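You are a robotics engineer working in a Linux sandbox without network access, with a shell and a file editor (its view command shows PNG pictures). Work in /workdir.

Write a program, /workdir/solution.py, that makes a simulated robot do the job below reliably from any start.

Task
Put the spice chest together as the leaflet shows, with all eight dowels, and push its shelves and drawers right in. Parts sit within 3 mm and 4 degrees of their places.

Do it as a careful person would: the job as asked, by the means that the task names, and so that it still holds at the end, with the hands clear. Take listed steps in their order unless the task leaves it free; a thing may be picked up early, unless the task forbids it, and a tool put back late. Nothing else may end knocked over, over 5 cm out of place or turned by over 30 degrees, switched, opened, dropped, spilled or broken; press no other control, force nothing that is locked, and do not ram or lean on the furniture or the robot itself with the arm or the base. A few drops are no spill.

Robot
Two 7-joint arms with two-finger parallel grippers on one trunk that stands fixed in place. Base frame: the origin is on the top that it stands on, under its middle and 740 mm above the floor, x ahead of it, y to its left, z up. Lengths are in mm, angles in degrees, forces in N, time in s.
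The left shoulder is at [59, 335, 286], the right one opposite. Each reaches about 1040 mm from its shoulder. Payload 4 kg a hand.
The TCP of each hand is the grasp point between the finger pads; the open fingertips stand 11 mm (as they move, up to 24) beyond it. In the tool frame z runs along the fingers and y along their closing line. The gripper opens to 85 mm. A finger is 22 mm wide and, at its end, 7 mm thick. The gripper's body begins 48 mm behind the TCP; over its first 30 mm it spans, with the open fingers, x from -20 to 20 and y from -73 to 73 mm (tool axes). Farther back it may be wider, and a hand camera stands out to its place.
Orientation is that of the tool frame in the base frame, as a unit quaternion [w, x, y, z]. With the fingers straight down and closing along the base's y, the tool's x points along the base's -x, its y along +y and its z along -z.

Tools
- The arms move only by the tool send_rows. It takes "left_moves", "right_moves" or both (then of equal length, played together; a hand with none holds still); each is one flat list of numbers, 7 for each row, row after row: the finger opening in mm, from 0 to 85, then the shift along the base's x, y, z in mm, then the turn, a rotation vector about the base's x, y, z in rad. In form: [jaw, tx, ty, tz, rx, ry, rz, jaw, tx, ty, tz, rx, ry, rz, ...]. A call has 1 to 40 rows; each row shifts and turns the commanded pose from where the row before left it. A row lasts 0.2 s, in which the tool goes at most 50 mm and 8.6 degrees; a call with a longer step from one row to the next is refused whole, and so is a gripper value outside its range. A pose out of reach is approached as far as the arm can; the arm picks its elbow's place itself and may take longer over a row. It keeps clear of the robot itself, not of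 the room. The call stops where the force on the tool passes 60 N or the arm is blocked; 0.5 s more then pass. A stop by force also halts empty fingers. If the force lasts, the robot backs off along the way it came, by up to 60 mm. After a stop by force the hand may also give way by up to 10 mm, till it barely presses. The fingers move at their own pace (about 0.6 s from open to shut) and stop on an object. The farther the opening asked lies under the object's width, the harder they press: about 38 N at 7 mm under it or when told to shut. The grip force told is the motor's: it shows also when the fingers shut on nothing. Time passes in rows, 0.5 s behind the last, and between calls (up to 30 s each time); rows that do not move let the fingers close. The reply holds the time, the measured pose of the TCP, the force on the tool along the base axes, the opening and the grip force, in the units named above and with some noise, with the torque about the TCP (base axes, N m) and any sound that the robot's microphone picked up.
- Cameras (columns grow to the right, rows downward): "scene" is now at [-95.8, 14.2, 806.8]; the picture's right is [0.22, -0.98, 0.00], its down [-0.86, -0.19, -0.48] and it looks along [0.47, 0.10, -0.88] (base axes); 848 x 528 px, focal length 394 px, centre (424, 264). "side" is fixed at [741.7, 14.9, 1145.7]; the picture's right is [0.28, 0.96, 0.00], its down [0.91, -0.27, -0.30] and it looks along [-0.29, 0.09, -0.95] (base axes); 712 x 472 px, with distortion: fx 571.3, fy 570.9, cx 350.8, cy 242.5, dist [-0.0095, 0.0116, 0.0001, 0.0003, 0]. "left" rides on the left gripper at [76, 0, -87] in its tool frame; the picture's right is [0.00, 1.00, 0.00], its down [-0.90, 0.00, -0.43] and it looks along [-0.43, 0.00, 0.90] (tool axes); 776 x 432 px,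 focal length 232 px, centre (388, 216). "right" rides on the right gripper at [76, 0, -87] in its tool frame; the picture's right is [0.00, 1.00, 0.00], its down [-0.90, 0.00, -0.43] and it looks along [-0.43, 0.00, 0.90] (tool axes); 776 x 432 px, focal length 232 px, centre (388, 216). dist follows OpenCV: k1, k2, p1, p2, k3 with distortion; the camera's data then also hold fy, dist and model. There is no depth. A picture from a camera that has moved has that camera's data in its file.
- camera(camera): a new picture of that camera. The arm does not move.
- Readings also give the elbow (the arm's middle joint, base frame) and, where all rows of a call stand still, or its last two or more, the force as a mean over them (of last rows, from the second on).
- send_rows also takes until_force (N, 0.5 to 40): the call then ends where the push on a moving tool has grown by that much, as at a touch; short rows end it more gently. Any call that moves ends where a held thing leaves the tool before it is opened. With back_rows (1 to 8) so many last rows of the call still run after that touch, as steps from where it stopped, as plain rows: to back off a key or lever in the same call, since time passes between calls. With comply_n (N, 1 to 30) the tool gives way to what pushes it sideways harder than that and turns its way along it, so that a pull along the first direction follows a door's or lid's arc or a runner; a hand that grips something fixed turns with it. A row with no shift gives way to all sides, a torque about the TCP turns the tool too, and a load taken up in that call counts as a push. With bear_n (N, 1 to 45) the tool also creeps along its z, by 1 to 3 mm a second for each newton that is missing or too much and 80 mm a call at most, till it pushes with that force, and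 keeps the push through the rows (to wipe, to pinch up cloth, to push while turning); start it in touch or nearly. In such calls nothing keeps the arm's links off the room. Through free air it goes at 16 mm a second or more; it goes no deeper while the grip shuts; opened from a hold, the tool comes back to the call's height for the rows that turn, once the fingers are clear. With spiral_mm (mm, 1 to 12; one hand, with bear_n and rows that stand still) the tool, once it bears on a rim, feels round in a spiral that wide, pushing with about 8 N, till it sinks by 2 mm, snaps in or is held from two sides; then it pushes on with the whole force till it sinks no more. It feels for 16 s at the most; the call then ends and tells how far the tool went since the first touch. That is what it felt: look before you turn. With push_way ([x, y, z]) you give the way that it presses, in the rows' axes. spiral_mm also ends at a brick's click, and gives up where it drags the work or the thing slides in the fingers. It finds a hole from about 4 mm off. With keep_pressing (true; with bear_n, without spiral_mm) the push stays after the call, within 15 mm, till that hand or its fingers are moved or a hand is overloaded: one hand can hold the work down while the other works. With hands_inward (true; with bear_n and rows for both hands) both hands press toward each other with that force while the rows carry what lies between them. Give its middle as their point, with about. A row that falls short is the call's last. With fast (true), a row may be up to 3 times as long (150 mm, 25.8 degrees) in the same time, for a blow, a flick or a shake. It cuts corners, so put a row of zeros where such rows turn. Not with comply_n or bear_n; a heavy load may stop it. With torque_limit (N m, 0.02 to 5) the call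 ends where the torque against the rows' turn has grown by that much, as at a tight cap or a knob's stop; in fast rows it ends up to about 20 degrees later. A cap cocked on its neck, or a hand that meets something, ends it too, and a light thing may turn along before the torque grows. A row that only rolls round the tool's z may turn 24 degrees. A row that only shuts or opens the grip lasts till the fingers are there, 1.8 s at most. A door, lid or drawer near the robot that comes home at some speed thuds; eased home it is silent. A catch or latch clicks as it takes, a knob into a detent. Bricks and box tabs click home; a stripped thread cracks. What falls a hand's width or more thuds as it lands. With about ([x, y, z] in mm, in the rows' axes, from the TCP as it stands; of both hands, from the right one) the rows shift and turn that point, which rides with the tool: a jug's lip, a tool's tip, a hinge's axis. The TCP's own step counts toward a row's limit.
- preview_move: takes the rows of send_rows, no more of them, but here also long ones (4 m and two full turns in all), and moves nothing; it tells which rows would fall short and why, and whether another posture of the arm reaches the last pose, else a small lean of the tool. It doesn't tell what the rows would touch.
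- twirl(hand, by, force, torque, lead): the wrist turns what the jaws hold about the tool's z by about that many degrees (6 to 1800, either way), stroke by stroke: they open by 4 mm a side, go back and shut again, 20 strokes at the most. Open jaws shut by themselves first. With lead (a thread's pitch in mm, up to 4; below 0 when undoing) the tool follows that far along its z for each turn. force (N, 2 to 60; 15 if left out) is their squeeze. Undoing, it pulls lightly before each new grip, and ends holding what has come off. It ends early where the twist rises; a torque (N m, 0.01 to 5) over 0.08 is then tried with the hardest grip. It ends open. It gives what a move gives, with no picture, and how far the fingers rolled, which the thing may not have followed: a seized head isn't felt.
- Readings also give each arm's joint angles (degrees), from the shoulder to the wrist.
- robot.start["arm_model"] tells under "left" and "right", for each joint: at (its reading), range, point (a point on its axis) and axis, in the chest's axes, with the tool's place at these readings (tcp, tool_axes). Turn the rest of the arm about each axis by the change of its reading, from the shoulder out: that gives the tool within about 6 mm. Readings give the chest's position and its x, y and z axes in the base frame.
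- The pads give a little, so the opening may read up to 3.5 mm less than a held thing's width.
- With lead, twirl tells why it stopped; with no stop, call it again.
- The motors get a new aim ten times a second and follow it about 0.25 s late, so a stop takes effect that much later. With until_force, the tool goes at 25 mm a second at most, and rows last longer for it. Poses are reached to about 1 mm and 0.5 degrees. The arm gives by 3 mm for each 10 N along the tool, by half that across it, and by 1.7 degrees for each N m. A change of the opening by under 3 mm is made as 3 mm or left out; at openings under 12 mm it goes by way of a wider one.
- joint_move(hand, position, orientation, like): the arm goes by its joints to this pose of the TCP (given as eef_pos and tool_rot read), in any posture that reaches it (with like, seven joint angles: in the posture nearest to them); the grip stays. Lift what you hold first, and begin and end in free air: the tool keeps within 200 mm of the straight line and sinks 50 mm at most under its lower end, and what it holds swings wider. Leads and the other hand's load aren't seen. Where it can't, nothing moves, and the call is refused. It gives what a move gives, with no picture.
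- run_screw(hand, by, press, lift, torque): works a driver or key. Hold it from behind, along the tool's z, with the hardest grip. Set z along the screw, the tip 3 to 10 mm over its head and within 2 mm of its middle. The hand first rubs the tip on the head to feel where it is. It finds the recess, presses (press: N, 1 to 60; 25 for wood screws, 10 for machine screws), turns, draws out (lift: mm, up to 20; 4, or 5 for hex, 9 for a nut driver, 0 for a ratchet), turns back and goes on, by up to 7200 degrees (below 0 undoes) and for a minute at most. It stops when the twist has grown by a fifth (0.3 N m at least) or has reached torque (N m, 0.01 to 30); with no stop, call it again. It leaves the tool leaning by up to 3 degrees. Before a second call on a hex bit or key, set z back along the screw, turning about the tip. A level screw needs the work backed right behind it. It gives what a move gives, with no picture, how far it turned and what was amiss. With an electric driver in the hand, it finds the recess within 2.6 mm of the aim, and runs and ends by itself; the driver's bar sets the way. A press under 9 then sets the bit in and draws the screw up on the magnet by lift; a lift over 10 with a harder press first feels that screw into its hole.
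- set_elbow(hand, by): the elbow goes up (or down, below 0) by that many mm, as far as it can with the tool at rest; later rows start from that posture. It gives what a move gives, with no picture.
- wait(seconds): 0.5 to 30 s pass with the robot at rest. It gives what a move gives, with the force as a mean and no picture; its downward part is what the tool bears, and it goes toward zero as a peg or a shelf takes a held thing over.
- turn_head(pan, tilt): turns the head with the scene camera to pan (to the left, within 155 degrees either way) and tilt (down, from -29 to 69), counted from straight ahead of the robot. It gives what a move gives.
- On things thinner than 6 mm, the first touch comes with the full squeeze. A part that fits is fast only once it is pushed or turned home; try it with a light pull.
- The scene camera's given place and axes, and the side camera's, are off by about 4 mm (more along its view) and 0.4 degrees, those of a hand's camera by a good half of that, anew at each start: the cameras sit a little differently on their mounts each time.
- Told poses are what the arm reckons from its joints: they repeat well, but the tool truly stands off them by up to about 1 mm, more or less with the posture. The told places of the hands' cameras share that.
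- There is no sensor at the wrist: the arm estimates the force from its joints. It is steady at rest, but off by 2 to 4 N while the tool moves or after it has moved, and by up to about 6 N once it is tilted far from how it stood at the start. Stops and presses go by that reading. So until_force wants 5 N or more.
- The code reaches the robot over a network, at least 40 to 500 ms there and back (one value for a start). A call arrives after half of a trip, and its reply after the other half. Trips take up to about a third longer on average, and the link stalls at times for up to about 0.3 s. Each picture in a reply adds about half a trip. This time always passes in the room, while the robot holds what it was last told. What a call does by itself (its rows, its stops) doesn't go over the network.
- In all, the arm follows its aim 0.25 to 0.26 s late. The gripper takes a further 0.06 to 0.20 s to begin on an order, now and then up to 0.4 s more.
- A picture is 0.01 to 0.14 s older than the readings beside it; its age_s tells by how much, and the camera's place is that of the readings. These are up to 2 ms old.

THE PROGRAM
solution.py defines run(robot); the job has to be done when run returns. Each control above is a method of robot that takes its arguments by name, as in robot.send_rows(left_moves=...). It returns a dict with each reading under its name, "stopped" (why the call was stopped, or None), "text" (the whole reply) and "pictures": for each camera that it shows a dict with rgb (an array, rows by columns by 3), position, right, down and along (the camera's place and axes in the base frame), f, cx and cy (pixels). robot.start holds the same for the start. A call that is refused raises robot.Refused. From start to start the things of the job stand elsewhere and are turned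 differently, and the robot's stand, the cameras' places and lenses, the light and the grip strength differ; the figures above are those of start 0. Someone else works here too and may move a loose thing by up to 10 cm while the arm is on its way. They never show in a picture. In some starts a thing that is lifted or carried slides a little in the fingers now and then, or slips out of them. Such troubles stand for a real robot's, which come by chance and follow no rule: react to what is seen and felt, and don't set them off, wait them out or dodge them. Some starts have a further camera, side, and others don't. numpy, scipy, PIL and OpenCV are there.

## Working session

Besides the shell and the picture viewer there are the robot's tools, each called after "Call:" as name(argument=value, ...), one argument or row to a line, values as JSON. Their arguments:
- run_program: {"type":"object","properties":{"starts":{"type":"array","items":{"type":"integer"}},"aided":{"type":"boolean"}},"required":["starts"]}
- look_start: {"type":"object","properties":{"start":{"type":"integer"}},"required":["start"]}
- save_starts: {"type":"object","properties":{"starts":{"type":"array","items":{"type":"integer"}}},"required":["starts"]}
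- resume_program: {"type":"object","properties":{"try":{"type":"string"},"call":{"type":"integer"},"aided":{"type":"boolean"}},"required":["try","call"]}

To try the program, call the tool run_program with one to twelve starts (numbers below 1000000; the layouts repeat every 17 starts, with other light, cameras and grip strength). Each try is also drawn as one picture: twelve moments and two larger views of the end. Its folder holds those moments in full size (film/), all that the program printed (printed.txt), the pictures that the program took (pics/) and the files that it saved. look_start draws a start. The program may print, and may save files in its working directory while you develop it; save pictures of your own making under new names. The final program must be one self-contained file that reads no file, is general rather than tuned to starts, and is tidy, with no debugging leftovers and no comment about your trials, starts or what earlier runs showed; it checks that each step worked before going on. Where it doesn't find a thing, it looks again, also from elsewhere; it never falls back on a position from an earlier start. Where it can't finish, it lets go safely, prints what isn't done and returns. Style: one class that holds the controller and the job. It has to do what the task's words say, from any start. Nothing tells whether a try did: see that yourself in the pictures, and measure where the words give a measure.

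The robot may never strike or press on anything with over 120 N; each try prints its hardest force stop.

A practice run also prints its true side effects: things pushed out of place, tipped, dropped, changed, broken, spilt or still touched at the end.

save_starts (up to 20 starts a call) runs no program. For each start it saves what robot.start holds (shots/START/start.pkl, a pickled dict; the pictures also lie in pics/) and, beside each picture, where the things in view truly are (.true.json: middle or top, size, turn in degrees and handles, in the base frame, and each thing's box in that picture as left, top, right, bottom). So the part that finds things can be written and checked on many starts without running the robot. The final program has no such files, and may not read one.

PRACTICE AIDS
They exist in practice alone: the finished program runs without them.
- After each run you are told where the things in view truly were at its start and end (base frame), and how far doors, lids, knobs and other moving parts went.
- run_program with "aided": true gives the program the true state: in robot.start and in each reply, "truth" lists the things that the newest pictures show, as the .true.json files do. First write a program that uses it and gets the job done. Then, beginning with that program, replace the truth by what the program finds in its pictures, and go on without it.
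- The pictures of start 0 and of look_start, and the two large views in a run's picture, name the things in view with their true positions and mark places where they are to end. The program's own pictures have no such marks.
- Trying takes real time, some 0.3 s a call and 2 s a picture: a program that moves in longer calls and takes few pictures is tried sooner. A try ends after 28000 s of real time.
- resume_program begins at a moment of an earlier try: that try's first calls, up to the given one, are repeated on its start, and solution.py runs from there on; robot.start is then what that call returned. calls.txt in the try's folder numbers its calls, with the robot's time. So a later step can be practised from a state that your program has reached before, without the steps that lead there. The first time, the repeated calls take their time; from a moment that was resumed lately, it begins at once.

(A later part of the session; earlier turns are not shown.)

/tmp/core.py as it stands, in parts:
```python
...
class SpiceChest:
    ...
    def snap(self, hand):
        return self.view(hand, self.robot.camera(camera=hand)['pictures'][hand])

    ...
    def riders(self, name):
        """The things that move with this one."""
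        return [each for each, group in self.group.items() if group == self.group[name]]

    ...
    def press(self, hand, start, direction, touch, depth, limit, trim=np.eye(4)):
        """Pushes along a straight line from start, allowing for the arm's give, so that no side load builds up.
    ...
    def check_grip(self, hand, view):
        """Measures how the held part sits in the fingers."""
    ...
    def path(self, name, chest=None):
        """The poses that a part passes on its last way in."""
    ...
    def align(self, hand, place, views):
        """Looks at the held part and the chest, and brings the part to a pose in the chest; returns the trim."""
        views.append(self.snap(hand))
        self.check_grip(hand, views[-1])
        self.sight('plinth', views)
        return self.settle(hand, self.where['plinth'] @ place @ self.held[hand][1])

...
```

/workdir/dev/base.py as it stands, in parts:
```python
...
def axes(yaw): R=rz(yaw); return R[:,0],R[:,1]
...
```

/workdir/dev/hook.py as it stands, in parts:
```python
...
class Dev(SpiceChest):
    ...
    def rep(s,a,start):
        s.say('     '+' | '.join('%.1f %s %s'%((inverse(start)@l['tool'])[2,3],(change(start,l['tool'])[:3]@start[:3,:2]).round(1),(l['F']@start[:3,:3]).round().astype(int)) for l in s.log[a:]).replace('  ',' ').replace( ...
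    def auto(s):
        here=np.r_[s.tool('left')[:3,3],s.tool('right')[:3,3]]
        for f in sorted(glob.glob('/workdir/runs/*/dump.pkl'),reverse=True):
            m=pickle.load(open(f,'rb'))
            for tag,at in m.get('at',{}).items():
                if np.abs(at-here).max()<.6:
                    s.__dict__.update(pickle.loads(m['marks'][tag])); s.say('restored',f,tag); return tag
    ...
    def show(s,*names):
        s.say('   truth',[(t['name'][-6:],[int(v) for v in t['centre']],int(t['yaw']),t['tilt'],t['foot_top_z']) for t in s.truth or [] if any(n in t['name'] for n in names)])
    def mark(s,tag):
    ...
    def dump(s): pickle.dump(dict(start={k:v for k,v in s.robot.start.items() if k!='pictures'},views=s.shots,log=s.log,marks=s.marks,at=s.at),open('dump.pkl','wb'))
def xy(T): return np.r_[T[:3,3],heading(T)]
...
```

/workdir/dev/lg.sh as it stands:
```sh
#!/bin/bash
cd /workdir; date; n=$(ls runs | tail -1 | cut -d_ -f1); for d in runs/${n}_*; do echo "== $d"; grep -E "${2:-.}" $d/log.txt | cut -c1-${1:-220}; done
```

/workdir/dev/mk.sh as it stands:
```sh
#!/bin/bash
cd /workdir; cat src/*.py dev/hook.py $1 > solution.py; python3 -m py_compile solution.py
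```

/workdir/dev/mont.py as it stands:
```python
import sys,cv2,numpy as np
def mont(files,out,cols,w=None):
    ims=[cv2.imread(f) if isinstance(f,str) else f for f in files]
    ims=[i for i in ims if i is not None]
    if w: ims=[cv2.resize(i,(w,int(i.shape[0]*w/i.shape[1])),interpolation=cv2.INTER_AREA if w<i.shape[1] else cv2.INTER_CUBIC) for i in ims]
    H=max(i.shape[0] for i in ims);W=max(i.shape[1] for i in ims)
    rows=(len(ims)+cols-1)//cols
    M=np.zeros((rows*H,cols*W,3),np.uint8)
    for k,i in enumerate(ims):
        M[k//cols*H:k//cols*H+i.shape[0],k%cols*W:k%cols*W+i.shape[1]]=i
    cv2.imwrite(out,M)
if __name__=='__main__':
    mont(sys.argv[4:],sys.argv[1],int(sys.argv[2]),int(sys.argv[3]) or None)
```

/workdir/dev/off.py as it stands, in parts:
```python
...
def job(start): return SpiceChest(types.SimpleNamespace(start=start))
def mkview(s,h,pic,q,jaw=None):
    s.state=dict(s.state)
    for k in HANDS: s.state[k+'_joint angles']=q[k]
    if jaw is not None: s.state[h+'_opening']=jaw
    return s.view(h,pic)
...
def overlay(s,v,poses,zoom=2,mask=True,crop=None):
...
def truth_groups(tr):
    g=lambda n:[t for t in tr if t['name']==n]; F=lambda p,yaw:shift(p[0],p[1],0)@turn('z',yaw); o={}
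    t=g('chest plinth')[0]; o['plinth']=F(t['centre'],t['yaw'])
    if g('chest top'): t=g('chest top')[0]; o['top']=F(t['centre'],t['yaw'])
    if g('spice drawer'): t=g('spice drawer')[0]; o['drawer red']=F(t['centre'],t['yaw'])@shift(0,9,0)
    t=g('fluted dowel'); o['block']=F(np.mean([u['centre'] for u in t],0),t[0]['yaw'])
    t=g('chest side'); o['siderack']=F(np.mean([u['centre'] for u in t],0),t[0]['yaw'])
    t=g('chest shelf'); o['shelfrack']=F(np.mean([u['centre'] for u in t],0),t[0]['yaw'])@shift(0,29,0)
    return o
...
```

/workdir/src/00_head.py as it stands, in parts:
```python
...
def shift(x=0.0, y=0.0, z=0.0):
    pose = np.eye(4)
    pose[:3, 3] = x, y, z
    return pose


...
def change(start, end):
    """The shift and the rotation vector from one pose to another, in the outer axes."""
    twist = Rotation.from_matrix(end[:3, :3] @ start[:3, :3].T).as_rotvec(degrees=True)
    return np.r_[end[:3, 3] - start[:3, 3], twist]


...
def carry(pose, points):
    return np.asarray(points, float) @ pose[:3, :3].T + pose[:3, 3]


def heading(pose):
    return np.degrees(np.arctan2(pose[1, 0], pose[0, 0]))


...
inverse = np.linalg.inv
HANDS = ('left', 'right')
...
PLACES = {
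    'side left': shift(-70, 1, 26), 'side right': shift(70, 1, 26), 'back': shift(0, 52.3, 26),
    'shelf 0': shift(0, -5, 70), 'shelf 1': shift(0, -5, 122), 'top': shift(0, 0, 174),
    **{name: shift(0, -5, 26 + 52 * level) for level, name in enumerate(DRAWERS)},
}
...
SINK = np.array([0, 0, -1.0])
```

```bash
cd /workdir && for s in 34 41; do echo == $s; grep -v '^[0-9@]*      ' runs/017_start$s/log.txt | cut -c1-200 | awk '/MARK plinth dowel 3/{p=1} p' ; done
```

```text
== 34
176@257 MARK plinth dowel 3
176@257 sites [19. 18. 17. 17. 21. 18. 18. 17. 19. 19.]
176@257 drag left cost 1.5 16 16 [-20.   50.    0.   -0.   -0.  -97.5]
178@274    sight plinth 0.84 90 [-0.14 -0.26  0.12 -0.08]
181@288    dragged [ 0.78 -0.11  0.24 -0.07  0.22  0.1 ] [-1.3  1.8  0.5] 68.5
184@291    sight plinth 0.77 90 [ 1.58 -1.85 -0.45  1.58]
184@291 MARK site
188@304 take side left right cost 4.5
188@304    sight side left 0.96 252 [-2.73  3.25 -2.94  0.03]
188@304    refine side left 1.00 78 [ 0.02 -0.06 -0.02 -0.02 -0.01 -0.02]
194@314 MARK side left brought
195@314    grip q 0.95 56 [-0.1  -0.09  0.13 -0.11 -0.33 -0.23]
195@314    sight plinth 0.85 81 [-0.54 -0.79 -0.68  0.04]
200@321    lag [ 0.18  0.2   0.16  0.01 -0.32 -0.19] [ 0.9 -0.4 -0.5]
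206@327    truth [('plinth', [418, 82, 13], 37, 0, [0.0, 26.0]), ('t side', [362, 41, 148], 37, 0, [74.0, 222.0]), ('t side', [180, 154, 82], -159, 180, [8.0, 156.0])]
206@327 MARK side left
208@330 take side right right cost 2.7
208@330    sight side right 0.95 162 [ 0.01 -0.26 -0.05  0.06]
208@330    refine side right 0.99 78 [-0.01 -0.01 -0.03 -0.01  0.   -0.04]
213@338 MARK side right brought
214@338    grip q 0.94 59 [ 0.56 -0.46 -0.13 -0.04 -0.37  0.24]
214@338    sight plinth 0.96 142 [-0.27 -0.18 -1.23 -0.38]
219@345    lag [-0.01 -0.28  3.66  0.12 -0.08 -0.06] [ 0.5 -2.   4.4]
221@346    grip q 0.94 62 [-0.39  0.56 -0.01  0.15  0.09 -0.1 ]
221@346    sight plinth 0.94 142 [ 0.41  0.28 -0.03 -0.05]
226@353    lag [ 0.34 -0.16  3.8  -0.06  0.03  0.18] [ 1.3 -1.2  3.7]
228@354    grip q 0.96 56 [ 0.04 -0.07  0.36  0.04 -0.08  0.07]
228@354    sight plinth 0.95 142 [-0.1  -0.16 -0.09 -0.04]
230@359    lag [ 0.85 -0.29  3.61 -0.04 -0.16  0.05] [ 0.  -1.9  3.1]
232@360    grip q 0.93 58 [-0.02  0.08 -0.38  0.    0.04 -0.04]
232@360    sight plinth 0.97 142 [-0.2   0.16 -0.04  0.03]
234@364    lag [ 0.55 -0.39  1.03 -0.07 -0.15 -0.12] [ 0.1 -1.7 -2.2]
242@372    truth [('plinth', [418, 82, 13], 37, 0, [0.0, 26.0]), ('t side', [361, 41, 100], 37, 0, [26.0, 174.0]), ('t side', [473, 125, 125], -143, 180, [51.0, 200.0])]
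242@372 MARK side right
246@383 take back left cost 5.1
246@383    sight back 0.87 280 [-3.12  3.67 -1.42  0.17]
246@383    refine back 0.96 28 [-0.01  0.05  0.02 -0.01 -0.03 -0.13]
252@394 MARK back brought
253@394    grip q 0.80 18 [ 0.01 -0.18  0.04 -0.05  0.08  0.1 ]
253@394    sight plinth 0.90 263 [-0.23 -0.13  1.45  0.16]
258@397    grip q 0.77 22 [-0.55 -0.   -0.05  0.01  0.02 -0.03]
258@397    sight plinth 0.93 481 [-0.08  0.17  0.69  0.05]
264@412    grip q 0.85 20 [ 0.16  0.    0.22 -0.   -0.43  0.05]
264@412    sight plinth 0.95 254 [-0.05  0.02 -0.53 -0.04]
264@412    corners [-65.12  -0.73  11.02  67.87  -0.67  10.  ] lag [0.04 0.84 0.96 0.02 0.   0.04] [-1.4 -1.9 -1.5]
265@416    slid [0.46 0.82 0.55 0.02 0.   0.04] [-0.9  0.   2. ]
267@418    truth [('plinth', [418, 82, 13], 37, 0, [0.0, 26.0]), ('t back', [386, 124, 238], 37, 0, [164.0, 312.0])]
267@418 MARK back
270@428 take shelf 0 right cost 15.4
270@428    sight shelf 0 0.89 212 [-1.02 -0.89 -1.57 -0.13]
270@428    refine shelf 0 1.00 64 [-0.03 -0.13  0.01 -0.07 -0.02  0.02]
279@444 MARK shelf 0 brought
280@444    grip q 0.98 44 [-0.47  0.07  0.3   0.14  0.38  0.12]
280@444    sight plinth 0.87 199 [-0.97  2.03  0.93  0.72]
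284@447    grip q 0.98 44 [-0.7  -0.14  0.28 -0.2   0.1  -0.28]
284@447    sight plinth 0.81 398 [ 0.48  0.33  0.02 -0.36]
289@462    grip q 0.97 40 [ 0.29 -0.11 -0.21 -0.27  0.13 -0.15]
289@462    sight plinth 0.84 202 [ 0.36  0.2   0.03 -0.39]
289@462    corners [-66.56   0.41  10.67  66.44  -0.46  11.92] lag [ 1.16  0.09  0.2   0.14 -0.12 -0.06] [ 2.8 -2.8 -1.6]
290@463    slid [ 0.63  0.66 -0.23  0.14 -0.28 -0.06] [ 2.6 -2.7 -1.8]
292@465 push shelf 0 right cost 1.4 [ 0.46  0.8  -0.37] [-0.87  0.5   0.  ]
296@469    sight plinth 0.68 287 [-0.34 -0.65 -1.13  0.34]
296@469    refine shelf 0 0.89 113 [-0.86  1.63 -0.22  0.54  0.97 -0.9 ]
296@469    out [  1.22 -64.63  -0.75   0.94  -0.06  -0.36]
298@473    pushed [ 0.39 -0.57 -0.45 -0.24  0.04  0.08] [ 1.3 -4.8  0.3]
300@474    sight plinth 0.65 332 [ 0.36  2.04  0.69 -0.44]
300@474    refine shelf 0 0.74 67 [-0.43  0.15 -0.59 -0.41 -0.18 -0.04]
300@474    out [-0.13  0.9  -0.59 -0.43  0.1  -0.04]
300@474    truth [('plinth', [417, 82, 13], 37, 0, [0.0, 26.0]), (' shelf', [420, 78, 74], -143, 180, [70.0, 78.0]), (' shelf', [105, -130, 62], 41, 90, [8.0, 116.0])]
300@474 MARK shelf 0
303@483 take shelf 1 right cost 8.5
303@483    sight shelf 1 0.85 141 [-0.24 -0.42 -0.41  0.05]
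303@483    refine shelf 1 1.00 77 [-0.25 -0.4   0.01  0.02 -0.18  0.01]
311@498 MARK shelf 1 brought
312@498    grip q 0.74 56 [-1.19 -0.04  2.29 -0.09 -1.3   0.08]
312@498    sight plinth 0.73 337 [-1.37 -0.27 -0.38  0.07]
314@499    grip q 0.81 58 [-1.81  0.11  0.66  0.09  0.04  0.28]
314@499    sight plinth 0.69 763 [0.31 0.21 0.34 0.04]
321@516    grip q 0.82 56 [-0.93 -0.01  0.51  0.15  0.66  0.28]
321@516    sight plinth 0.75 302 [-1.47  2.8   0.1  -2.05]
321@516    corners [-65.61  -0.51   2.55  67.11   0.86  11.08] lag [ 1.97 -1.95  0.28  0.15  0.21  0.66] [ 2.8 -8.  -0.4]
323@517    grip q 0.81 54 [-0.59 -0.12 -0.04 -0.11  0.4   0.07]
323@517    sight plinth 0.75 293 [-0.51 -1.93  0.03  0.65]
327@520    grip q 0.76 55 [-0.48  0.04 -0.24  0.11  0.25  0.07]
327@520    sight plinth 0.73 742 [ 0.59 -0.01  0.14  0.03]
333@535    grip q 0.84 49 [-0.2  -0.1  -0.02 -0.    0.4  -0.24]
333@535    sight plinth 0.59 372 [-2.81  2.93 -0.14 -0.66]
333@535    corners [-66.74  -0.97   4.12  66.2   -1.26   7.98] lag [ 2.61 -1.64  0.31  0.07  0.17  0.57] [ 2.8 -8.2 -1.7]
335@537    grip q 0.80 55 [-0.24 -0.02  0.02  0.06  0.18  0.12]
335@537    sight plinth 0.82 293 [-0.08 -1.84  0.22 -1.54]
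340@541    grip q 0.83 55 [-0.47 -0.16 -0.14 -0.03  0.08 -0.11]
340@541    sight plinth 0.73 747 [ 0.64  0.34 -0.09  0.15]
347@557    grip q 0.83 49 [0.19 0.08 0.05 0.07 0.36 0.19]
347@557    sight plinth 0.51 399 [-2.61  3.86 -0.   -0.33]
347@557    corners [-68.32  -0.55   5.76  64.65  -0.15   8.81] lag [ 2.61 -0.13 -0.53  0.37  0.1   0.64] [ 2.8 -6.5 -0.8]
349@558    grip q 0.80 54 [-0.31 -0.15 -0.09 -0.21  0.34 -0.26]
349@558    sight plinth 0.61 326 [-1.45 -1.45 -0.36 -1.74]
353@561    grip q 0.85 54 [-0.05 -0.05 -0.35  0.11 -0.1   0.19]
353@561    sight plinth 0.76 730 [ 0.33 -0.15  0.15 -0.73]
360@577    grip q 0.84 49 [0.38 0.03 0.46 0.02 0.16 0.08]
360@577    sight plinth 0.51 400 [-2.46  3.26 -0.07 -0.59]
360@577    corners [-67.27  -0.91   5.92  65.71  -0.03   8.27] lag [ 3.14 -0.49  0.18  0.15  0.05  0.48] [ 2.8 -7.3 -1.2]
361@579 Traceback (most recent call last):
  File "solution.py", line 1464, in run
    try: body(s)
  File "solution.py", line 1474, in body
    step(); s.mark(name)
    ~~~~^^
  File "solution.py", line 1418, in <lambda>
    yield name, lambda: self.mount_part(name)
  File "solution.py", line 1397, in mount_part
    self.slide_in(hand)
    ~~~~~~~~~~~~~^^^^^^
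  File "solution.py", line 1274, in slide_in
    raise Unfinished(f'the {name} does not go into its opening')
<run_path>.Unfinished: the shelf 1 does not go into its opening

== 41
177@241 MARK plinth dowel 3
177@241 sites [inf inf 30. inf inf inf 36. 27. inf inf 33. 41. inf inf inf inf inf inf inf 33. inf 38. inf inf 29. 34. 26.]
177@241 drag right cost 0.8 10 10 [20.  50.   0.   0.   0.  52.5]
179@258    sight plinth 0.86 133 [ 0.2   0.1   0.4  -0.04]
182@271    dragged [-0.14  1.19 -0.65 -0.08 -0.14 -0.03] [-0.8  0.4 -0.8] 68.9
185@273    sight plinth 0.84 190 [-1.47  1.52  1.19 -2.02]
185@273 MARK site
187@275 take side left right cost 4.0
187@275    sight side left 0.93 350 [-0.09  1.56  1.02  0.15]
187@275    refine side left 1.00 122 [-0.13  0.18 -0.07  0.07  0.13 -0.01]
193@287 MARK side left brought
194@287    grip q 0.93 74 [-0.47  0.64 -0.05  0.46  0.13 -0.19]
194@287    sight plinth 0.91 147 [ 0.3   0.11 -0.64 -0.11]
196@291    lag [ 0.22 -0.38 -0.42 -0.17 -0.04 -0.13] [ 0.8 -1.  -1.4]
201@296    truth [('plinth', [514, -208, 13], 31, 0, [0.0, 26.0]), ('t side', [453, -243, 145], 31, 1, [71.0, 219.0]), ('t side', [268, -262, 82], -66, 180, [8.0, 156.0]), ('e rack', [282, -295, 15], 
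201@296 MARK side left
203@300 take side right right cost 4.8
203@300    sight side right 0.94 218 [-0.09 -0.21 -0.42 -0.09]
203@300    refine side right 1.00 92 [-0.11  0.27  0.08  0.09  0.13 -0.02]
210@312 MARK side right brought
211@312    grip q 0.90 86 [-0.41  0.59  0.27  0.33 -0.1   0.03]
211@312    sight plinth 0.95 263 [-0.3  -0.15 -0.45  0.13]
214@317    lag [ 0.81  0.32  4.41  0.03 -0.07 -0.06] [-0.1  0.1  7.5]
216@318    grip q 0.73 86 [ 0.17  0.01 -0.43 -0.03 -0.03 -0.12]
216@318    sight plinth 0.95 240 [0.28 0.02 0.42 0.  ]
219@323    lag [ 0.29 -0.1   4.43  0.14  0.24  0.06] [-2.8 -0.5  6.4]
221@324    grip q 0.74 84 [-0.3  -0.24 -0.2  -0.32 -0.14  0.25]
221@324    sight plinth 0.96 241 [-0.    0.06  0.13 -0.12]
223@329    lag [ 0.91 -0.21  4.08  0.24  0.31 -0.06] [0.5 0.2 5.7]
225@330    grip q 0.73 84 [ 0.52  0.09 -0.14  0.19  0.04  0.01]
225@330    sight plinth 0.94 240 [-0.21  0.02 -0.15  0.1 ]
227@334    lag [ 0.68 -0.63  4.18  0.06  0.15  0.09] [-0.3 -0.7  5.5]
228@335 Traceback (most recent call last):
  File "solution.py", line 1464, in run
    try: body(s)
  File "solution.py", line 1474, in body
    step(); s.mark(name)
    ~~~~^^
  File "solution.py", line 1418, in <lambda>
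    yield name, lambda: self.mount_part(name)
  File "solution.py", line 1399, in mount_part
    self.set_down(hand, 19 if kind == 'side' else 15)
    ~~~~~~~~~~~~~^^^^^^^^^^^^^^^^^^^^^^^^^^^^^^^^^^^^
  File "solution.py", line 1349, in set_down
    raise Unfinished(f'the {name} does not go onto its dowels')
<run_path>.Unfinished: the side right does not go onto its dowels
```

```bash
cd /workdir && cat > dev/vw.py <<'EOF'
"""vw.py run n [n...] : overlay of known things on the snaps with these call numbers (state after the snap = next snap's where if -a)"""
import sys; sys.path.insert(0,'/workdir/dev')
from off import *
def load(run):
    d=pickle.load(open(f'/workdir/runs/{run}/dump.pkl','rb')); s=job(d['start']); s.say=print
    return d,s
def getv(d,s,n):
    v=[v for v in d['views'] if v['n']==n][0]
    s.where=dict(v['where']); s.group=dict(v['group']); h=v['hand']; s.mount[h]=v['mount'].copy(); s.held={k:None for k in HANDS}; s.held[h]=v['held']
    T=v['tool']; x,y,z,w=Rotation.from_matrix(T[:3,:3]).as_quat(); s.state=dict(s.state); s.state[h+'_eef_pos']=T[:3,3]; s.state[h+'_tool_rot']=[w,x,y,z]
    return mkview(s,h,v,v['q'],v['jaw']),v
if __name__=='__main__':
    d,s=load(sys.argv[1]); ims=[]
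    for n in sys.argv[2:]:
        raw=n.endswith('r'); V,v=getv(d,s,int(n.rstrip('r')))
        names=s.riders('plinth')+([v['held'][0]] if v['held'] else [])
        ims.append(overlay(s,V,{} if raw else {k:s.where[k] for k in names},2,not raw))
    cv2.imwrite('/tmp/m.png',np.vstack(ims))
EOF
python3 dev/vw.py 017_start41 216 225r
```

```text
(no output)
```

View /tmp/m.png

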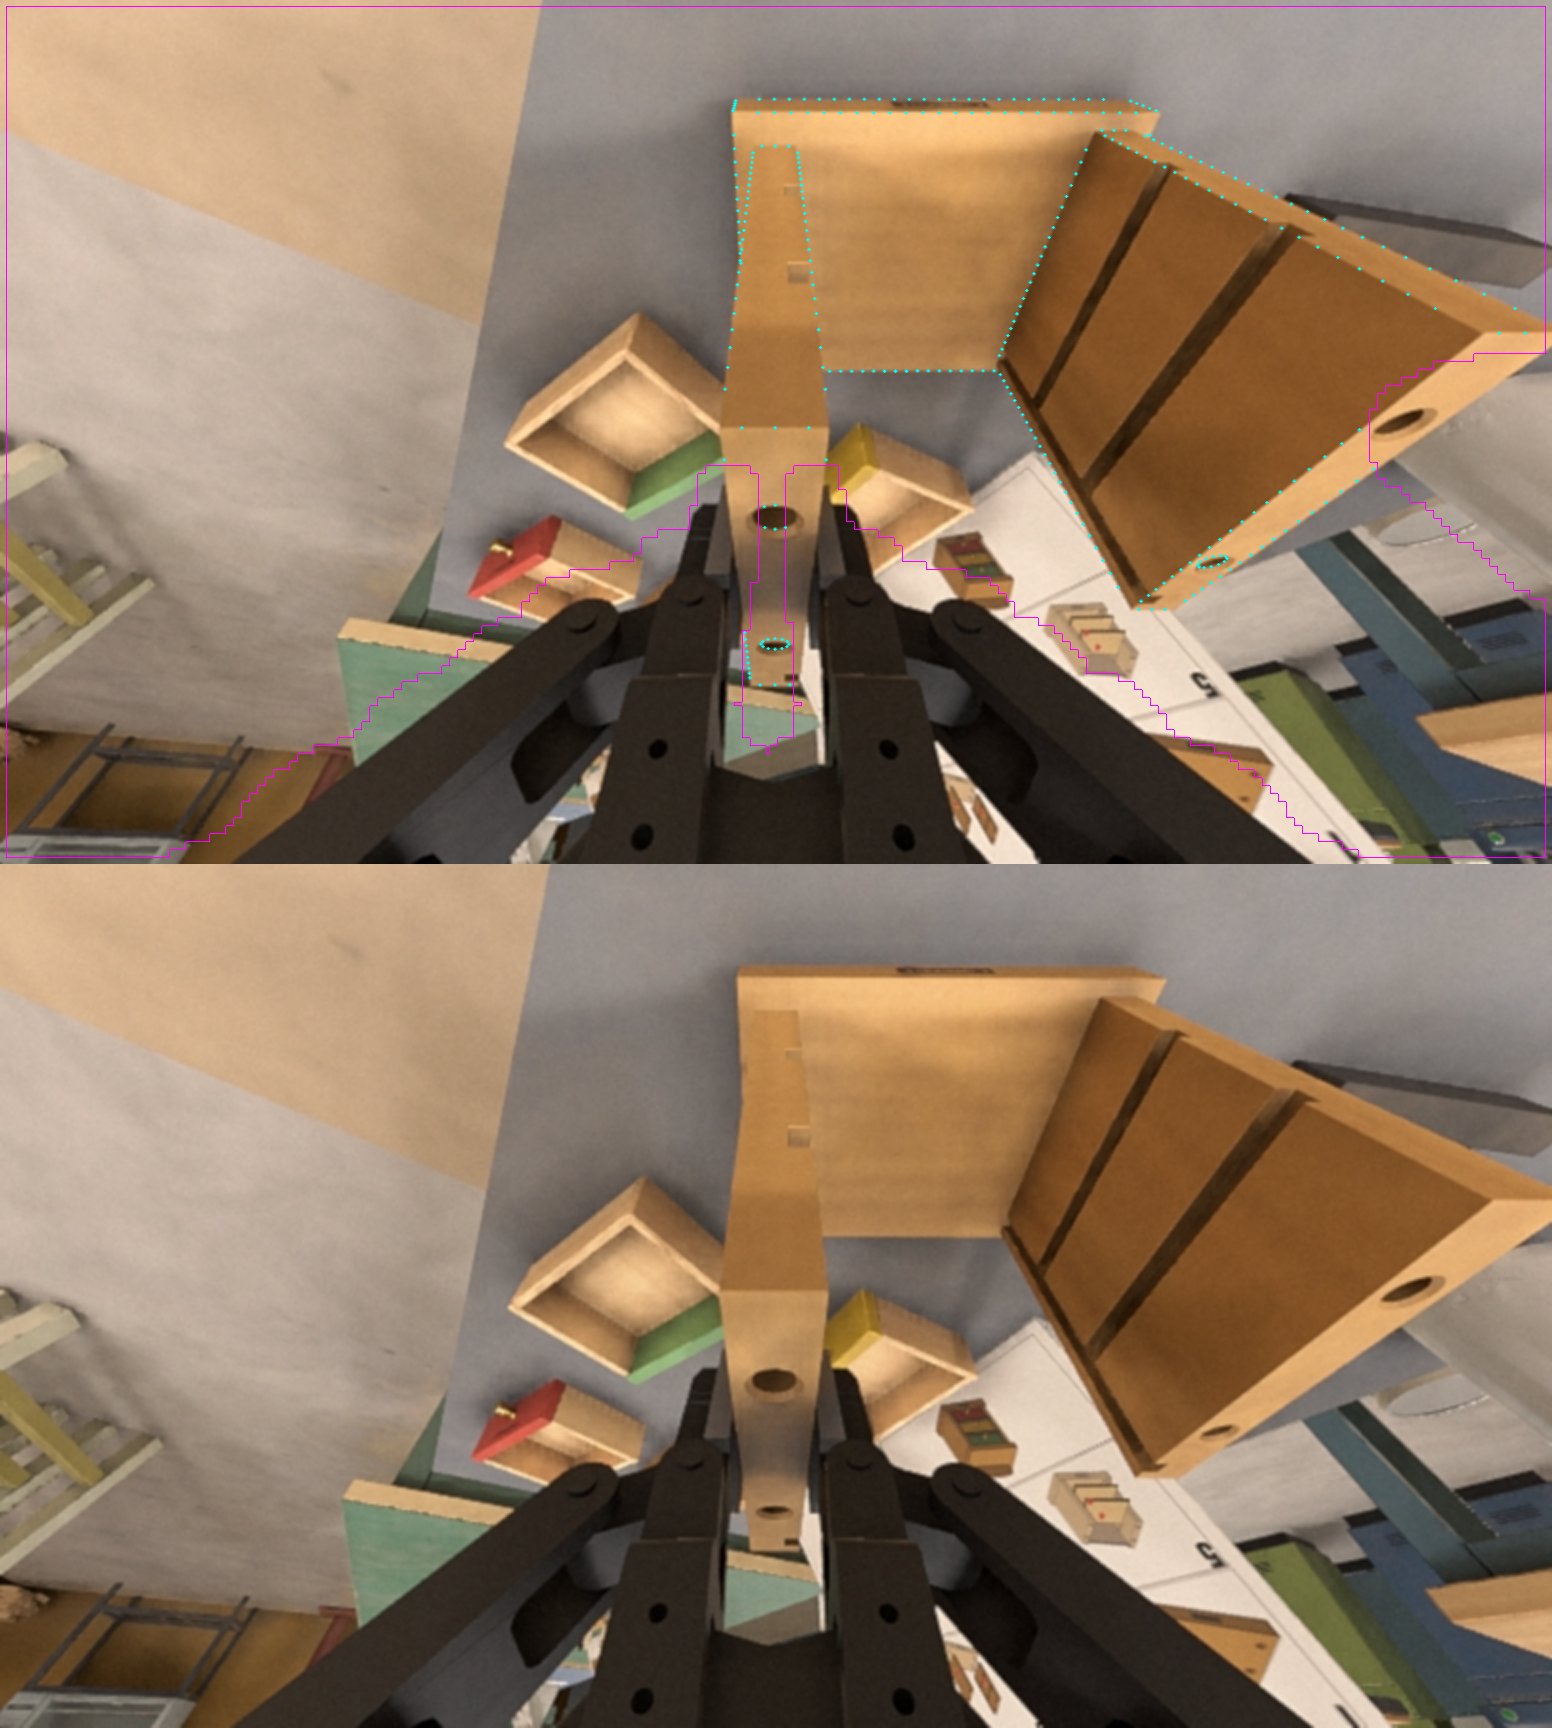

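```bash
cd /workdir && cat > /tmp/t.py <<'EOF'
import sys; sys.path.insert(0,'/workdir/dev')
from vw import *
for run,ns in (('017_start41',(194,211,216,221,225)),('017_start34',(195,214,221,228,232))):
    d,s=load(run)
    for n in ns:
        V,v=getv(d,s,n); name=v['held'][0]
        tr=[t for t in v['truth'] if t['name'] in('chest side','chest plinth')]
        P=s.where['plinth']; print(n,name,'plinth',xy(P),'side',carry(s.where[name],(0,0,74)),heading(s.where[name]).round(1), 'rel',change(shift(),inverse(P@PLACES[name])@s.where[name]))
        for t in tr: print('     ',t['name'],t['centre'],t['yaw'],t['tilt'],t['foot_top_z'])
print(tr[0])
EOF
python3 /tmp/t.py
```

```text
194 side left plinth [ 512.93 -207.94    1.18   31.44] side [ 452.49 -243.14  145.22] 31.3 rel [ 0.45  0.07 44.13 -0.05 -0.14 -0.18]
      chest plinth [514.0, -208.0, 13.0] 31.0 0 [0.0, 26.0]
      chest side [453.0, -243.0, 145.0] 31.0 1 [71.0, 219.0]
      chest side [268.0, -262.0, 82.0] -66.0 180 [8.0, 156.0]
211 side right plinth [ 513.23 -207.83    0.55   31.33] side [ 572.22 -170.92  145.94] 31.1 rel [-0.21 -0.64 45.3  -0.1  -0.02 -0.2 ]
      chest plinth [514.0, -208.0, 13.0] 31.0 0 [0.0, 26.0]
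      chest side [453.0, -243.0, 100.0] 31.0 0 [26.0, 174.0]
      chest side [572.0, -171.0, 146.0] -149.0 180 [71.0, 220.0]
216 side right plinth [ 512.95 -208.01    0.1    31.46] side [ 571.57 -171.09  125.04] 31.5 rel [-0.93 -0.38 24.85  0.03  0.28 -0.01]
      chest plinth [514.0, -208.0, 13.0] 31.0 0 [0.0, 26.0]
      chest side [453.0, -243.0, 100.0] 31.0 0 [26.0, 174.0]
      chest side [573.0, -171.0, 125.0] -148.0 180 [51.0, 199.0]
221 side right plinth [ 513.23 -207.99    0.52   31.47] side [ 571.74 -170.96  125.77] 31.5 rel [-0.82 -0.45 25.16 -0.15  0.17 -0.  ]
      chest plinth [514.0, -208.0, 13.0] 31.0 0 [0.0, 26.0]
      chest side [453.0, -243.0, 100.0] 31.0 0 [26.0, 174.0]
      chest side [572.0, -171.0, 126.0] -149.0 179 [51.0, 200.0]
225 side right plinth [ 513.21 -207.9     0.65   31.35] side [ 572.   -170.66  125.57] 31.4 rel [-0.49 -0.02 24.83  0.05  0.18  0.08]
      chest plinth [514.0, -208.0, 13.0] 31.0 0 [0.0, 26.0]
      chest side [453.0, -243.0, 100.0] 31.0 0 [26.0, 174.0]
      chest side [573.0, -171.0, 125.0] -149.0 180 [51.0, 199.0]
195 side left plinth [417.72  81.81  -0.38  37.21] side [362.2   40.35 144.76] 37.3 rel [ 0.17 -0.15 44.87  0.08 -0.01  0.07]
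      chest plinth [418.0, 82.0, 13.0] 37.0 0 [0.0, 26.0]
      chest side [362.0, 41.0, 148.0] 37.0 0 [74.0, 222.0]
      chest side [180.0, 154.0, 82.0] -159.0 180 [8.0, 156.0]
214 side right plinth [417.18  81.02  -1.06  37.26] side [473.18 124.   144.18] 37.3 rel [ 0.19 -0.67 45.5  -0.12 -0.12  0.02]
      chest plinth [418.0, 82.0, 13.0] 37.0 0 [0.0, 26.0]
      chest side [361.0, 40.0, 100.0] 37.0 0 [26.0, 174.0]
      chest side [472.0, 125.0, 147.0] -143.0 180 [73.0, 221.0]
221 side right plinth [416.85  80.93  -2.28  36.88] side [472.6  123.16 122.21] 36.9 rel [-0.4  -0.71 24.75 -0.14 -0.1   0.06]
      chest plinth [418.0, 82.0, 13.0] 37.0 0 [0.0, 26.0]
      chest side [361.0, 40.0, 100.0] 37.0 0 [26.0, 174.0]
      chest side [473.0, 124.0, 125.0] -143.0 180 [51.0, 200.0]
228 side right plinth [417.25  81.23  -2.32  36.83] side [473.18 123.5  123.11] 37.1 rel [-0.37 -0.73 25.69 -0.15 -0.    0.31]
      chest plinth [418.0, 82.0, 13.0] 37.0 0 [0.0, 26.0]
      chest side [361.0, 40.0, 100.0] 37.0 0 [26.0, 174.0]
      chest side [473.0, 125.0, 126.0] -143.0 180 [52.0, 200.0]
232 side right plinth [417.14  81.08  -2.41  36.79] side [472.54 123.28 121.77] 36.7 rel [-0.75 -0.12 24.44  0.09 -0.07 -0.09]
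      chest plinth [418.0, 82.0, 13.0] 37.0 0 [0.0, 26.0]
      chest side [361.0, 41.0, 100.0] 37.0 0 [26.0, 174.0]
      chest side [473.0, 125.0, 125.0] -143.0 180 [51.0, 200.0]
{'name': 'chest plinth', 'centre': [418.0, 82.0, 13.0], 'size': [172.0, 130.0, 26.0], 'yaw': 37.0, 'tilt': 0, 'foot_top_z': [0.0, 26.0]}
```

```bash
cd /workdir && grep -A1 -E "lag \[" runs/017_start34/log.txt | grep -E '^[0-9@]*      ' | cut -c1-400; cat > /tmp/b.py <<'EOF'
def body(s):
    tag=s.auto()
    hand=[h for h in HANDS if s.held[h]][0]; name=s.held[hand][0]
    trim=s.align(hand,shift(z=23)@PLACES[name],[])
    seat=s.where['plinth']@PLACES[name]@s.held[hand][1]
    a=len(s.log)
    gone=s.press(hand,shift(z=23)@seat,SINK,3,26,24,trim)
    s.rep(a,seat)
    s.check_grip(hand,s.snap(hand)); s.show('side','plinth','dowel')
EOF
dev/mk.sh /tmp/b.py
```

```text
204@325      1.7 [-0.1 -0.2] [-1 0 1] | 2.2 [0.4 0.3] [-1 -1 -4] | 2.2 [0.4 -0.1] [0 -1 -12] | 2.2 [0.4 0.4] [-1 0 -1]
240@370      0.3 [-0.5 -0.4] [-2 0 1] | 0.5 [-0.2 -0.1] [-2 -1 -4] | 0.5 [-0.2 -0.3] [-1 -1 -8] | 0.5 [-0.2 -0.3] [-2 1 -9] | 0.5 [-0.2 -0.3] [-2  0 -13] | 0.4 [-0.3 -0. ] [-2 1 1]
```

Call:
resume_program(
  try="017_start41",
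  call=210,
  aided=true,
)

```text
start 41: the program ran to its end; ended at 325 s after 16 calls; force stops 0; side effects: chest side right is still touched; picture: runs/018_start41/film.png
truly, at the start (base frame, mm): chest plinth middle [496.0, -261.0, 13.0], turned -19.0 degrees; chest side middle [297.0, -328.0, 82.0], turned 114.0 degrees; chest side middle [268.0, -262.0, 82.0], turned -66.0 degrees; chest back middle [248.0, -579.0, 82.0], turned 97.0 degrees; chest shelf middle [367.0, -565.0, 62.0], turned 97.0 degrees; chest shelf middle [309.0, -572.0, 62.0], turned 97.0 degrees; fluted dowel middle [510.0, -528.0, 26.0], turned 71.0 degrees; fluted dowel middle [521.0, -494.0, 26.0], turned 71.0 degrees; fluted dowel middle [533.0, -460.0, 26.0], turned 71.0 degrees; fluted dowel middle [545.0, -426.0, 26.0], turned 71.0 degrees; fluted dowel middle [468.0, -514.0, 26.0], turned 71.0 degrees; fluted dowel middle [480.0, -480.0, 26.0], turned 71.0 degrees; fluted dowel middle [492.0, -446.0, 26.0], turned 71.0 degrees; fluted dowel middle [503.0, -412.0, 26.0], turned 71.0 degrees; chest top middle [413.0, 208.0, 27.0], turned 86.0 degrees; spice drawer middle [595.0, 219.0, 21.0], turned 70.0 degrees
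truly, at the end (base frame, mm): chest plinth middle [514.0, -208.0, 13.0], turned 31.0 degrees; chest side middle [453.0, -243.0, 100.0], turned 31.0 degrees; chest side middle [573.0, -171.0, 100.0], turned -149.0 degrees; chest back middle [248.0, -579.0, 82.0], turned 97.0 degrees; chest shelf middle [367.0, -565.0, 62.0], turned 97.0 degrees; chest shelf middle [309.0, -572.0, 62.0], turned 97.0 degrees; fluted dowel middle [440.0, -221.0, 27.0], turned 120.0 degrees; fluted dowel middle [592.0, -202.0, 28.0], turned 133.0 degrees; fluted dowel middle [560.0, -149.0, 28.0], turned 121.0 degrees; fluted dowel middle [472.0, -274.0, 28.0], turned 122.0 degrees; fluted dowel middle [468.0, -514.0, 26.0], turned 71.0 degrees; fluted dowel middle [479.0, -480.0, 26.0], turned 71.0 degrees; fluted dowel middle [491.0, -446.0, 26.0], turned 71.0 degrees; fluted dowel middle [503.0, -412.0, 26.0], turned 71.0 degrees; chest top middle [413.0, 208.0, 27.0], turned 86.0 degrees; spice drawer middle [595.0, 219.0, 21.0], turned 70.0 degrees
```

```bash
cd /workdir && dev/lg.sh 700
```

```text
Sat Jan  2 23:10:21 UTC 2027
== runs/018_start41
210@312 restored /workdir/runs/017_start41/dump.pkl side right brought
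211@312    grip q 0.92 86 [-0.4   0.62  0.29  0.28 -0.12  0.03]
211@312    sight plinth 0.96 263 [-0.16 -0.16 -0.05  0.23]
225@325      -15.8 [-5.8 -0.3] [1 -1 0] | -15.2 [-5.7 -0.6] [-1 0 -4] | -8.9 [-3.5 0.4] [1 -4 0] | -5.8 [-1.7 0.2] [1 -1 -1] | -2.5 [-0.7 -0. ] [1 -1 0] | 0.5 [0.4 -0.1] [1 0 -1] | 0.4 [0.9 -0.5] [0 1 -6] | 0.5 [0.9 -0.1] [-2  0 -10] | 0.5 [1. 0.] [-5  0 -15] | 0.5 [1. 0.] [-7  2 -20] | 0.6 [1. -0.2] [-8  1 -23] | 0.4 [0.5 -0. ] [1 0 -1]
226@325    grip q 0.71 79 [ 0.05 -0.29 -0.96 -0.25  0.12 -0.17]
226@325    truth [('plinth', [514, -208, 13], 31, 0, [0.0, 26.0]), ('t side', [453, -243, 100], 31, 0, [26.0, 174.0]), ('t side', [573, -171, 100], -149, 180, [26.0, 175.0]), (' dowel', [440, -221, 27], 120, 1, [10.0, 45.0]), (' dowel', [592, -202, 28], 133, 1, [10.0, 45.0]), (' dowel', [560, -149, 28], 121, 1, [10.0, 45.0]), (' dowel', [472, -274, 28], 122, 0, [10.0, 45.0]), (' dowel', [468, -514, 26], 71, 0, [8.0, 43.0]), (' dowel', [479, -480, 26], 71, 0, [8.0, 43.0]), (' dowel', [491, -446, 26], 71, 0, [8.0, 43.0]), (' dowel', [503, -412, 26], 71, 0, [8.0, 43.0])]
```

```bash
cd /workdir && python3 dev/vw.py 017_start34 314 321r
```

```text
(no output)
```

View /tmp/m.png

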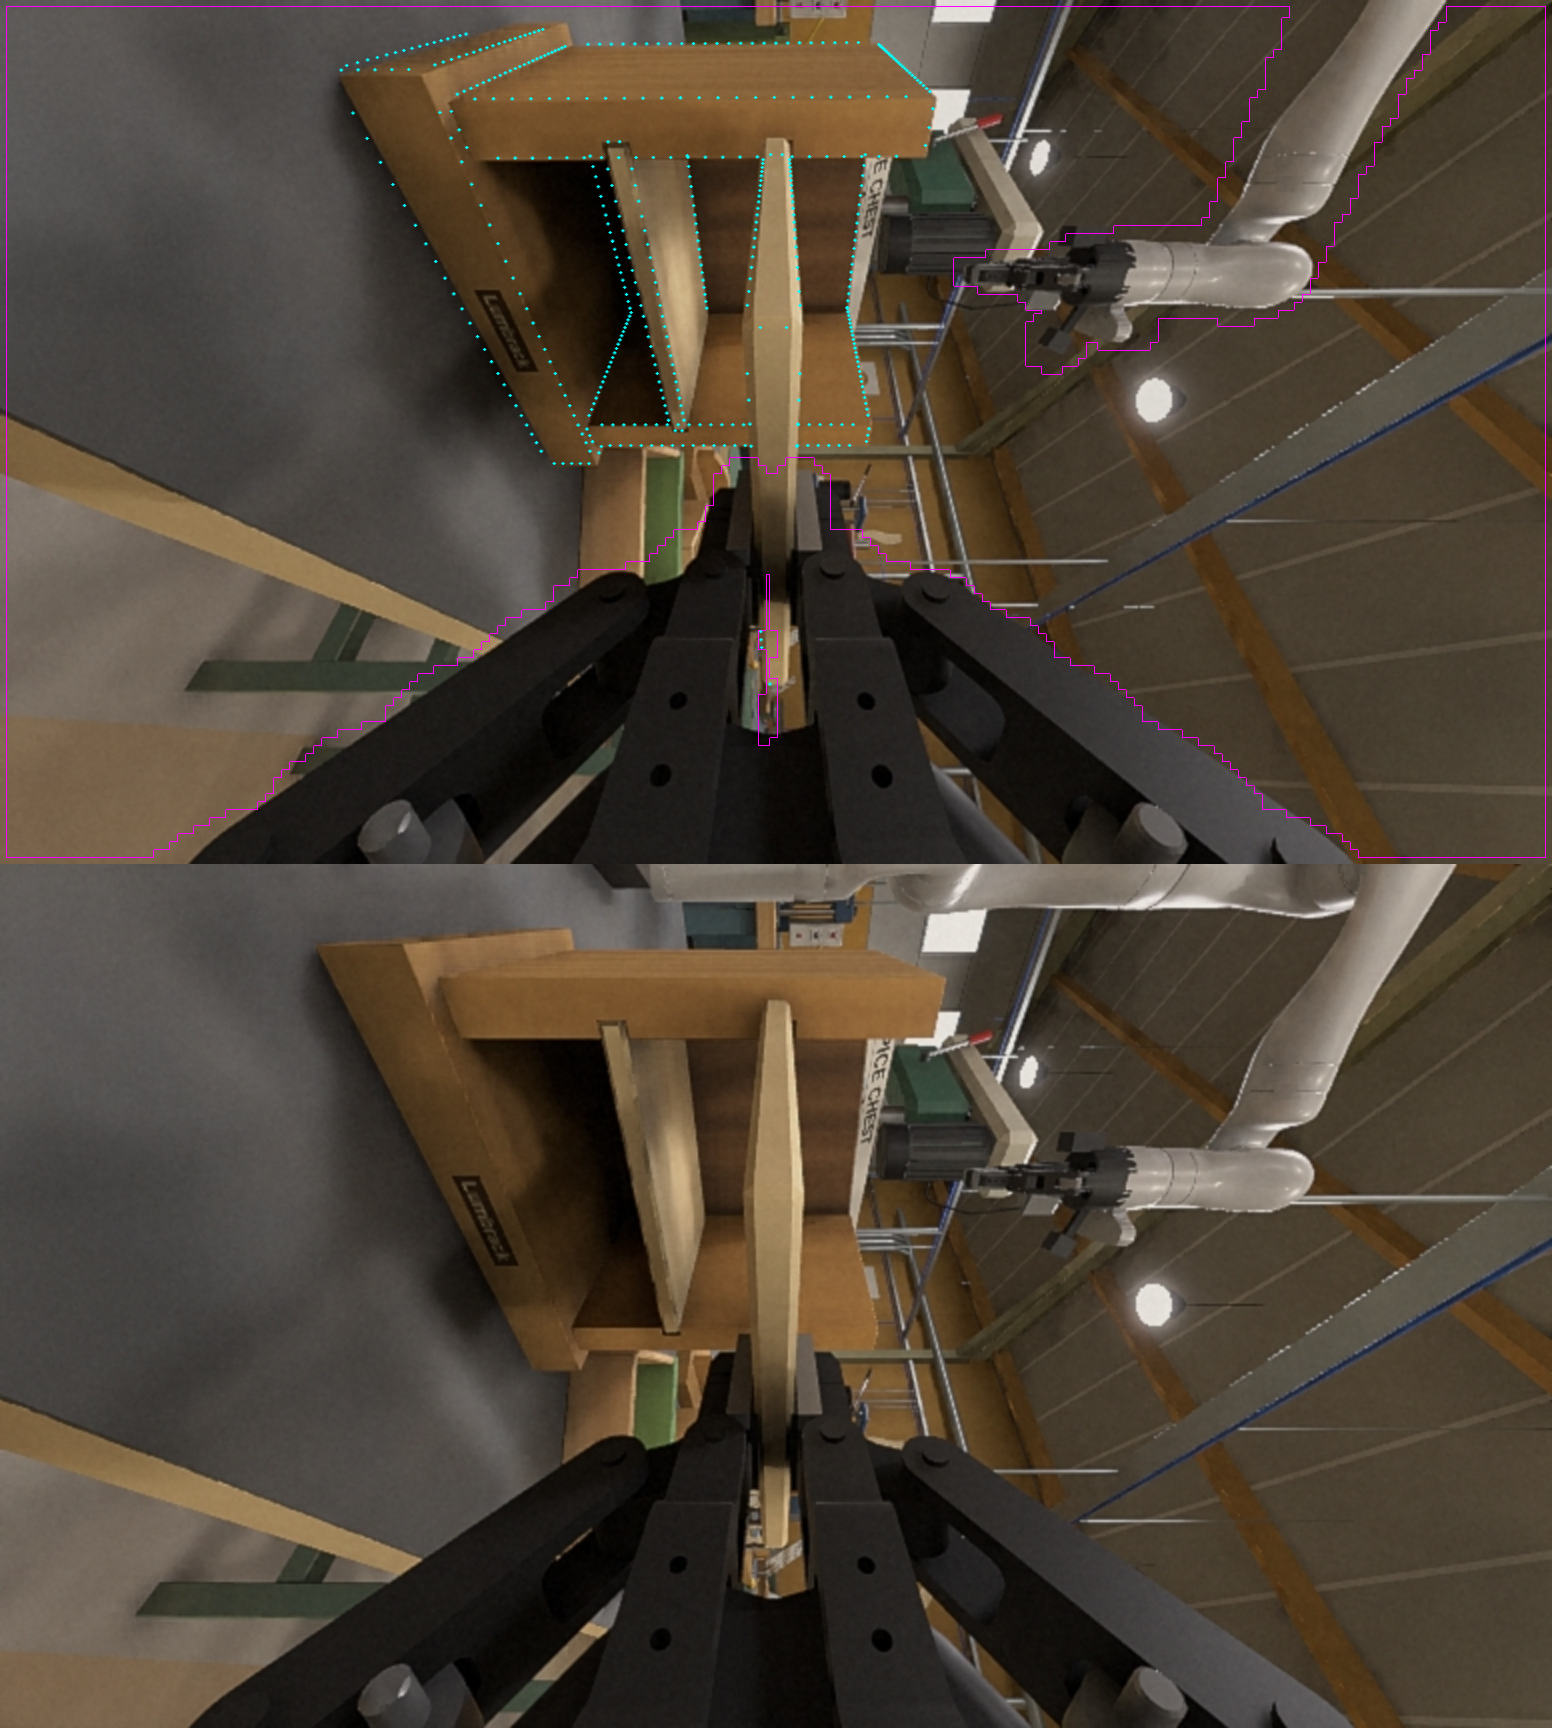

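```bash
cd /workdir && cat > dev/slid.py <<'EOF'
"""For each snap with a held thing: truth centre minus model centre (before the fit), in tool axes."""
import sys; sys.path.insert(0,'/workdir/dev')
from off import *
MID={'dowel':(0,0,17.5),'side':(0,0,74),'back':(0,0,73.5),'shelf':(0,0,4),'top':(0,0,27),'drawer':(0,-9,21.5)}
for run in sys.argv[1:]:
    d=pickle.load(open(f'/workdir/runs/{run}/dump.pkl','rb')); last=None; out=[]
    for v in d['views']:
        if not v['held'] or not v['truth']: last=None; continue
        name=v['held'][0]; k=name.split()[0]
        if k not in MID or name==last: continue
        last=name; c=carry(v['where'][name],MID[k]); T=[t for t in v['truth'] if k in t['name']]
        if not T: continue
        t=min(T,key=lambda t:np.linalg.norm(t['centre']-c)); e=(t['centre']-c)@v['tool'][:3,:3]
        out.append('%s@%d %s y%d t%d'%(name,v['n'],e.round(1),(t['yaw']-heading(v['where'][name])+45)%90-45,t['tilt']))
    print(run,' | '.join(out))
EOF
python3 dev/slid.py 017_start34 017_start36 017_start37 017_start41; for s in 36 37; do grep -B3 -A1 STOP runs/017_start$s/log.txt | grep -B3 -A1 'left the' | cut -c1-250; done; grep -l 'left the' runs/*/log.txt runs/*/printed.txt
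```

```text
017_start34 dowel 0@58 [-0.2  0.1 -1.7] y29 t0 | dowel 2@91 [-0.8 -0.3 -1.7] y44 t0 | dowel 4@125 [-0.6 -0.9 -0.9] y15 t0 | dowel 6@155 [-0.2 -0.2 -1.1] y29 t0 | side left@195 [ 0.6  0.2 -3.2] y0 t0 | side right@214 [ 1.5 -0.3 -2.8] y0 t180 | back@253 [-0.2 -0.1 -1.9] y0 t0 | shelf 0@280 [ 0.2  0.4 -3.7] y0 t180 | shelf 1@312 [ 1. -1. -4.] y0 t180
017_start36 dowel 0@56 [ 0.3  0.5 -1. ] y-44 t0 | dowel 2@93 [-0.8  0.2 -1.4] y-12 t0 | dowel 4@131 [-0.6  0.5 -0.7] y14 t0 | dowel 6@163 [-0.2  0.5 -0.4] y15 t0 | side left@209 [ 0.9 -0.  -0.8] y0 t0
017_start37 dowel 4@58 [-0.7 -0.  -0.5] y0 t0 | dowel 0@91 [-1.3 -0.  -0.6] y-44 t0 | dowel 2@123 [-1.3  0.1  0.6] y30 t0
017_start41 dowel 6@49 [-0.3  1.4  1.1] y0 t0 | dowel 0@82 [-0.   0.8  0.6] y0 t0 | dowel 2@117 [0.7 0.8 0.4] y15 t0 | dowel 4@152 [ 0.5  0.2 -0.3] y0 t0 | side left@194 [ 0.2 -0.5  0.2] y0 t1 | side right@211 [-0.1  0.2 -0. ] y0 t180
220@399 take side right right cost 2.3
220@399    sight side right 0.78 162 [ 0.03  0.18 -0.09  0.04]
220@399    refine side right 0.99 78 [ 0.11 -0.11 -0.03 -0.04 -0.05 -0.02]
224@405 STOP send_rows stopped in row 3 (right hand): the held thing left the tool; the commanded pose is now the measured one []
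224@405 Traceback (most recent call last):
149@226 take dowel 6 left cost 7.9
149@226    sight dowel 6 0.96 183 [-0.46  0.51 -0.38 -0.17]
149@226    refine dowel 6 1.00 19 [ 0.24 -0.11 -0.01  0.06  0.   -0.  ]
153@231 STOP send_rows stopped in row 3 (left hand): the held thing left the tool; the commanded pose is now the measured one []
153@231 Traceback (most recent call last):
runs/011_start21/log.txt
runs/017_start36/log.txt
runs/017_start37/log.txt
runs/011_start21/printed.txt
runs/017_start36/printed.txt
runs/017_start37/printed.txt
```

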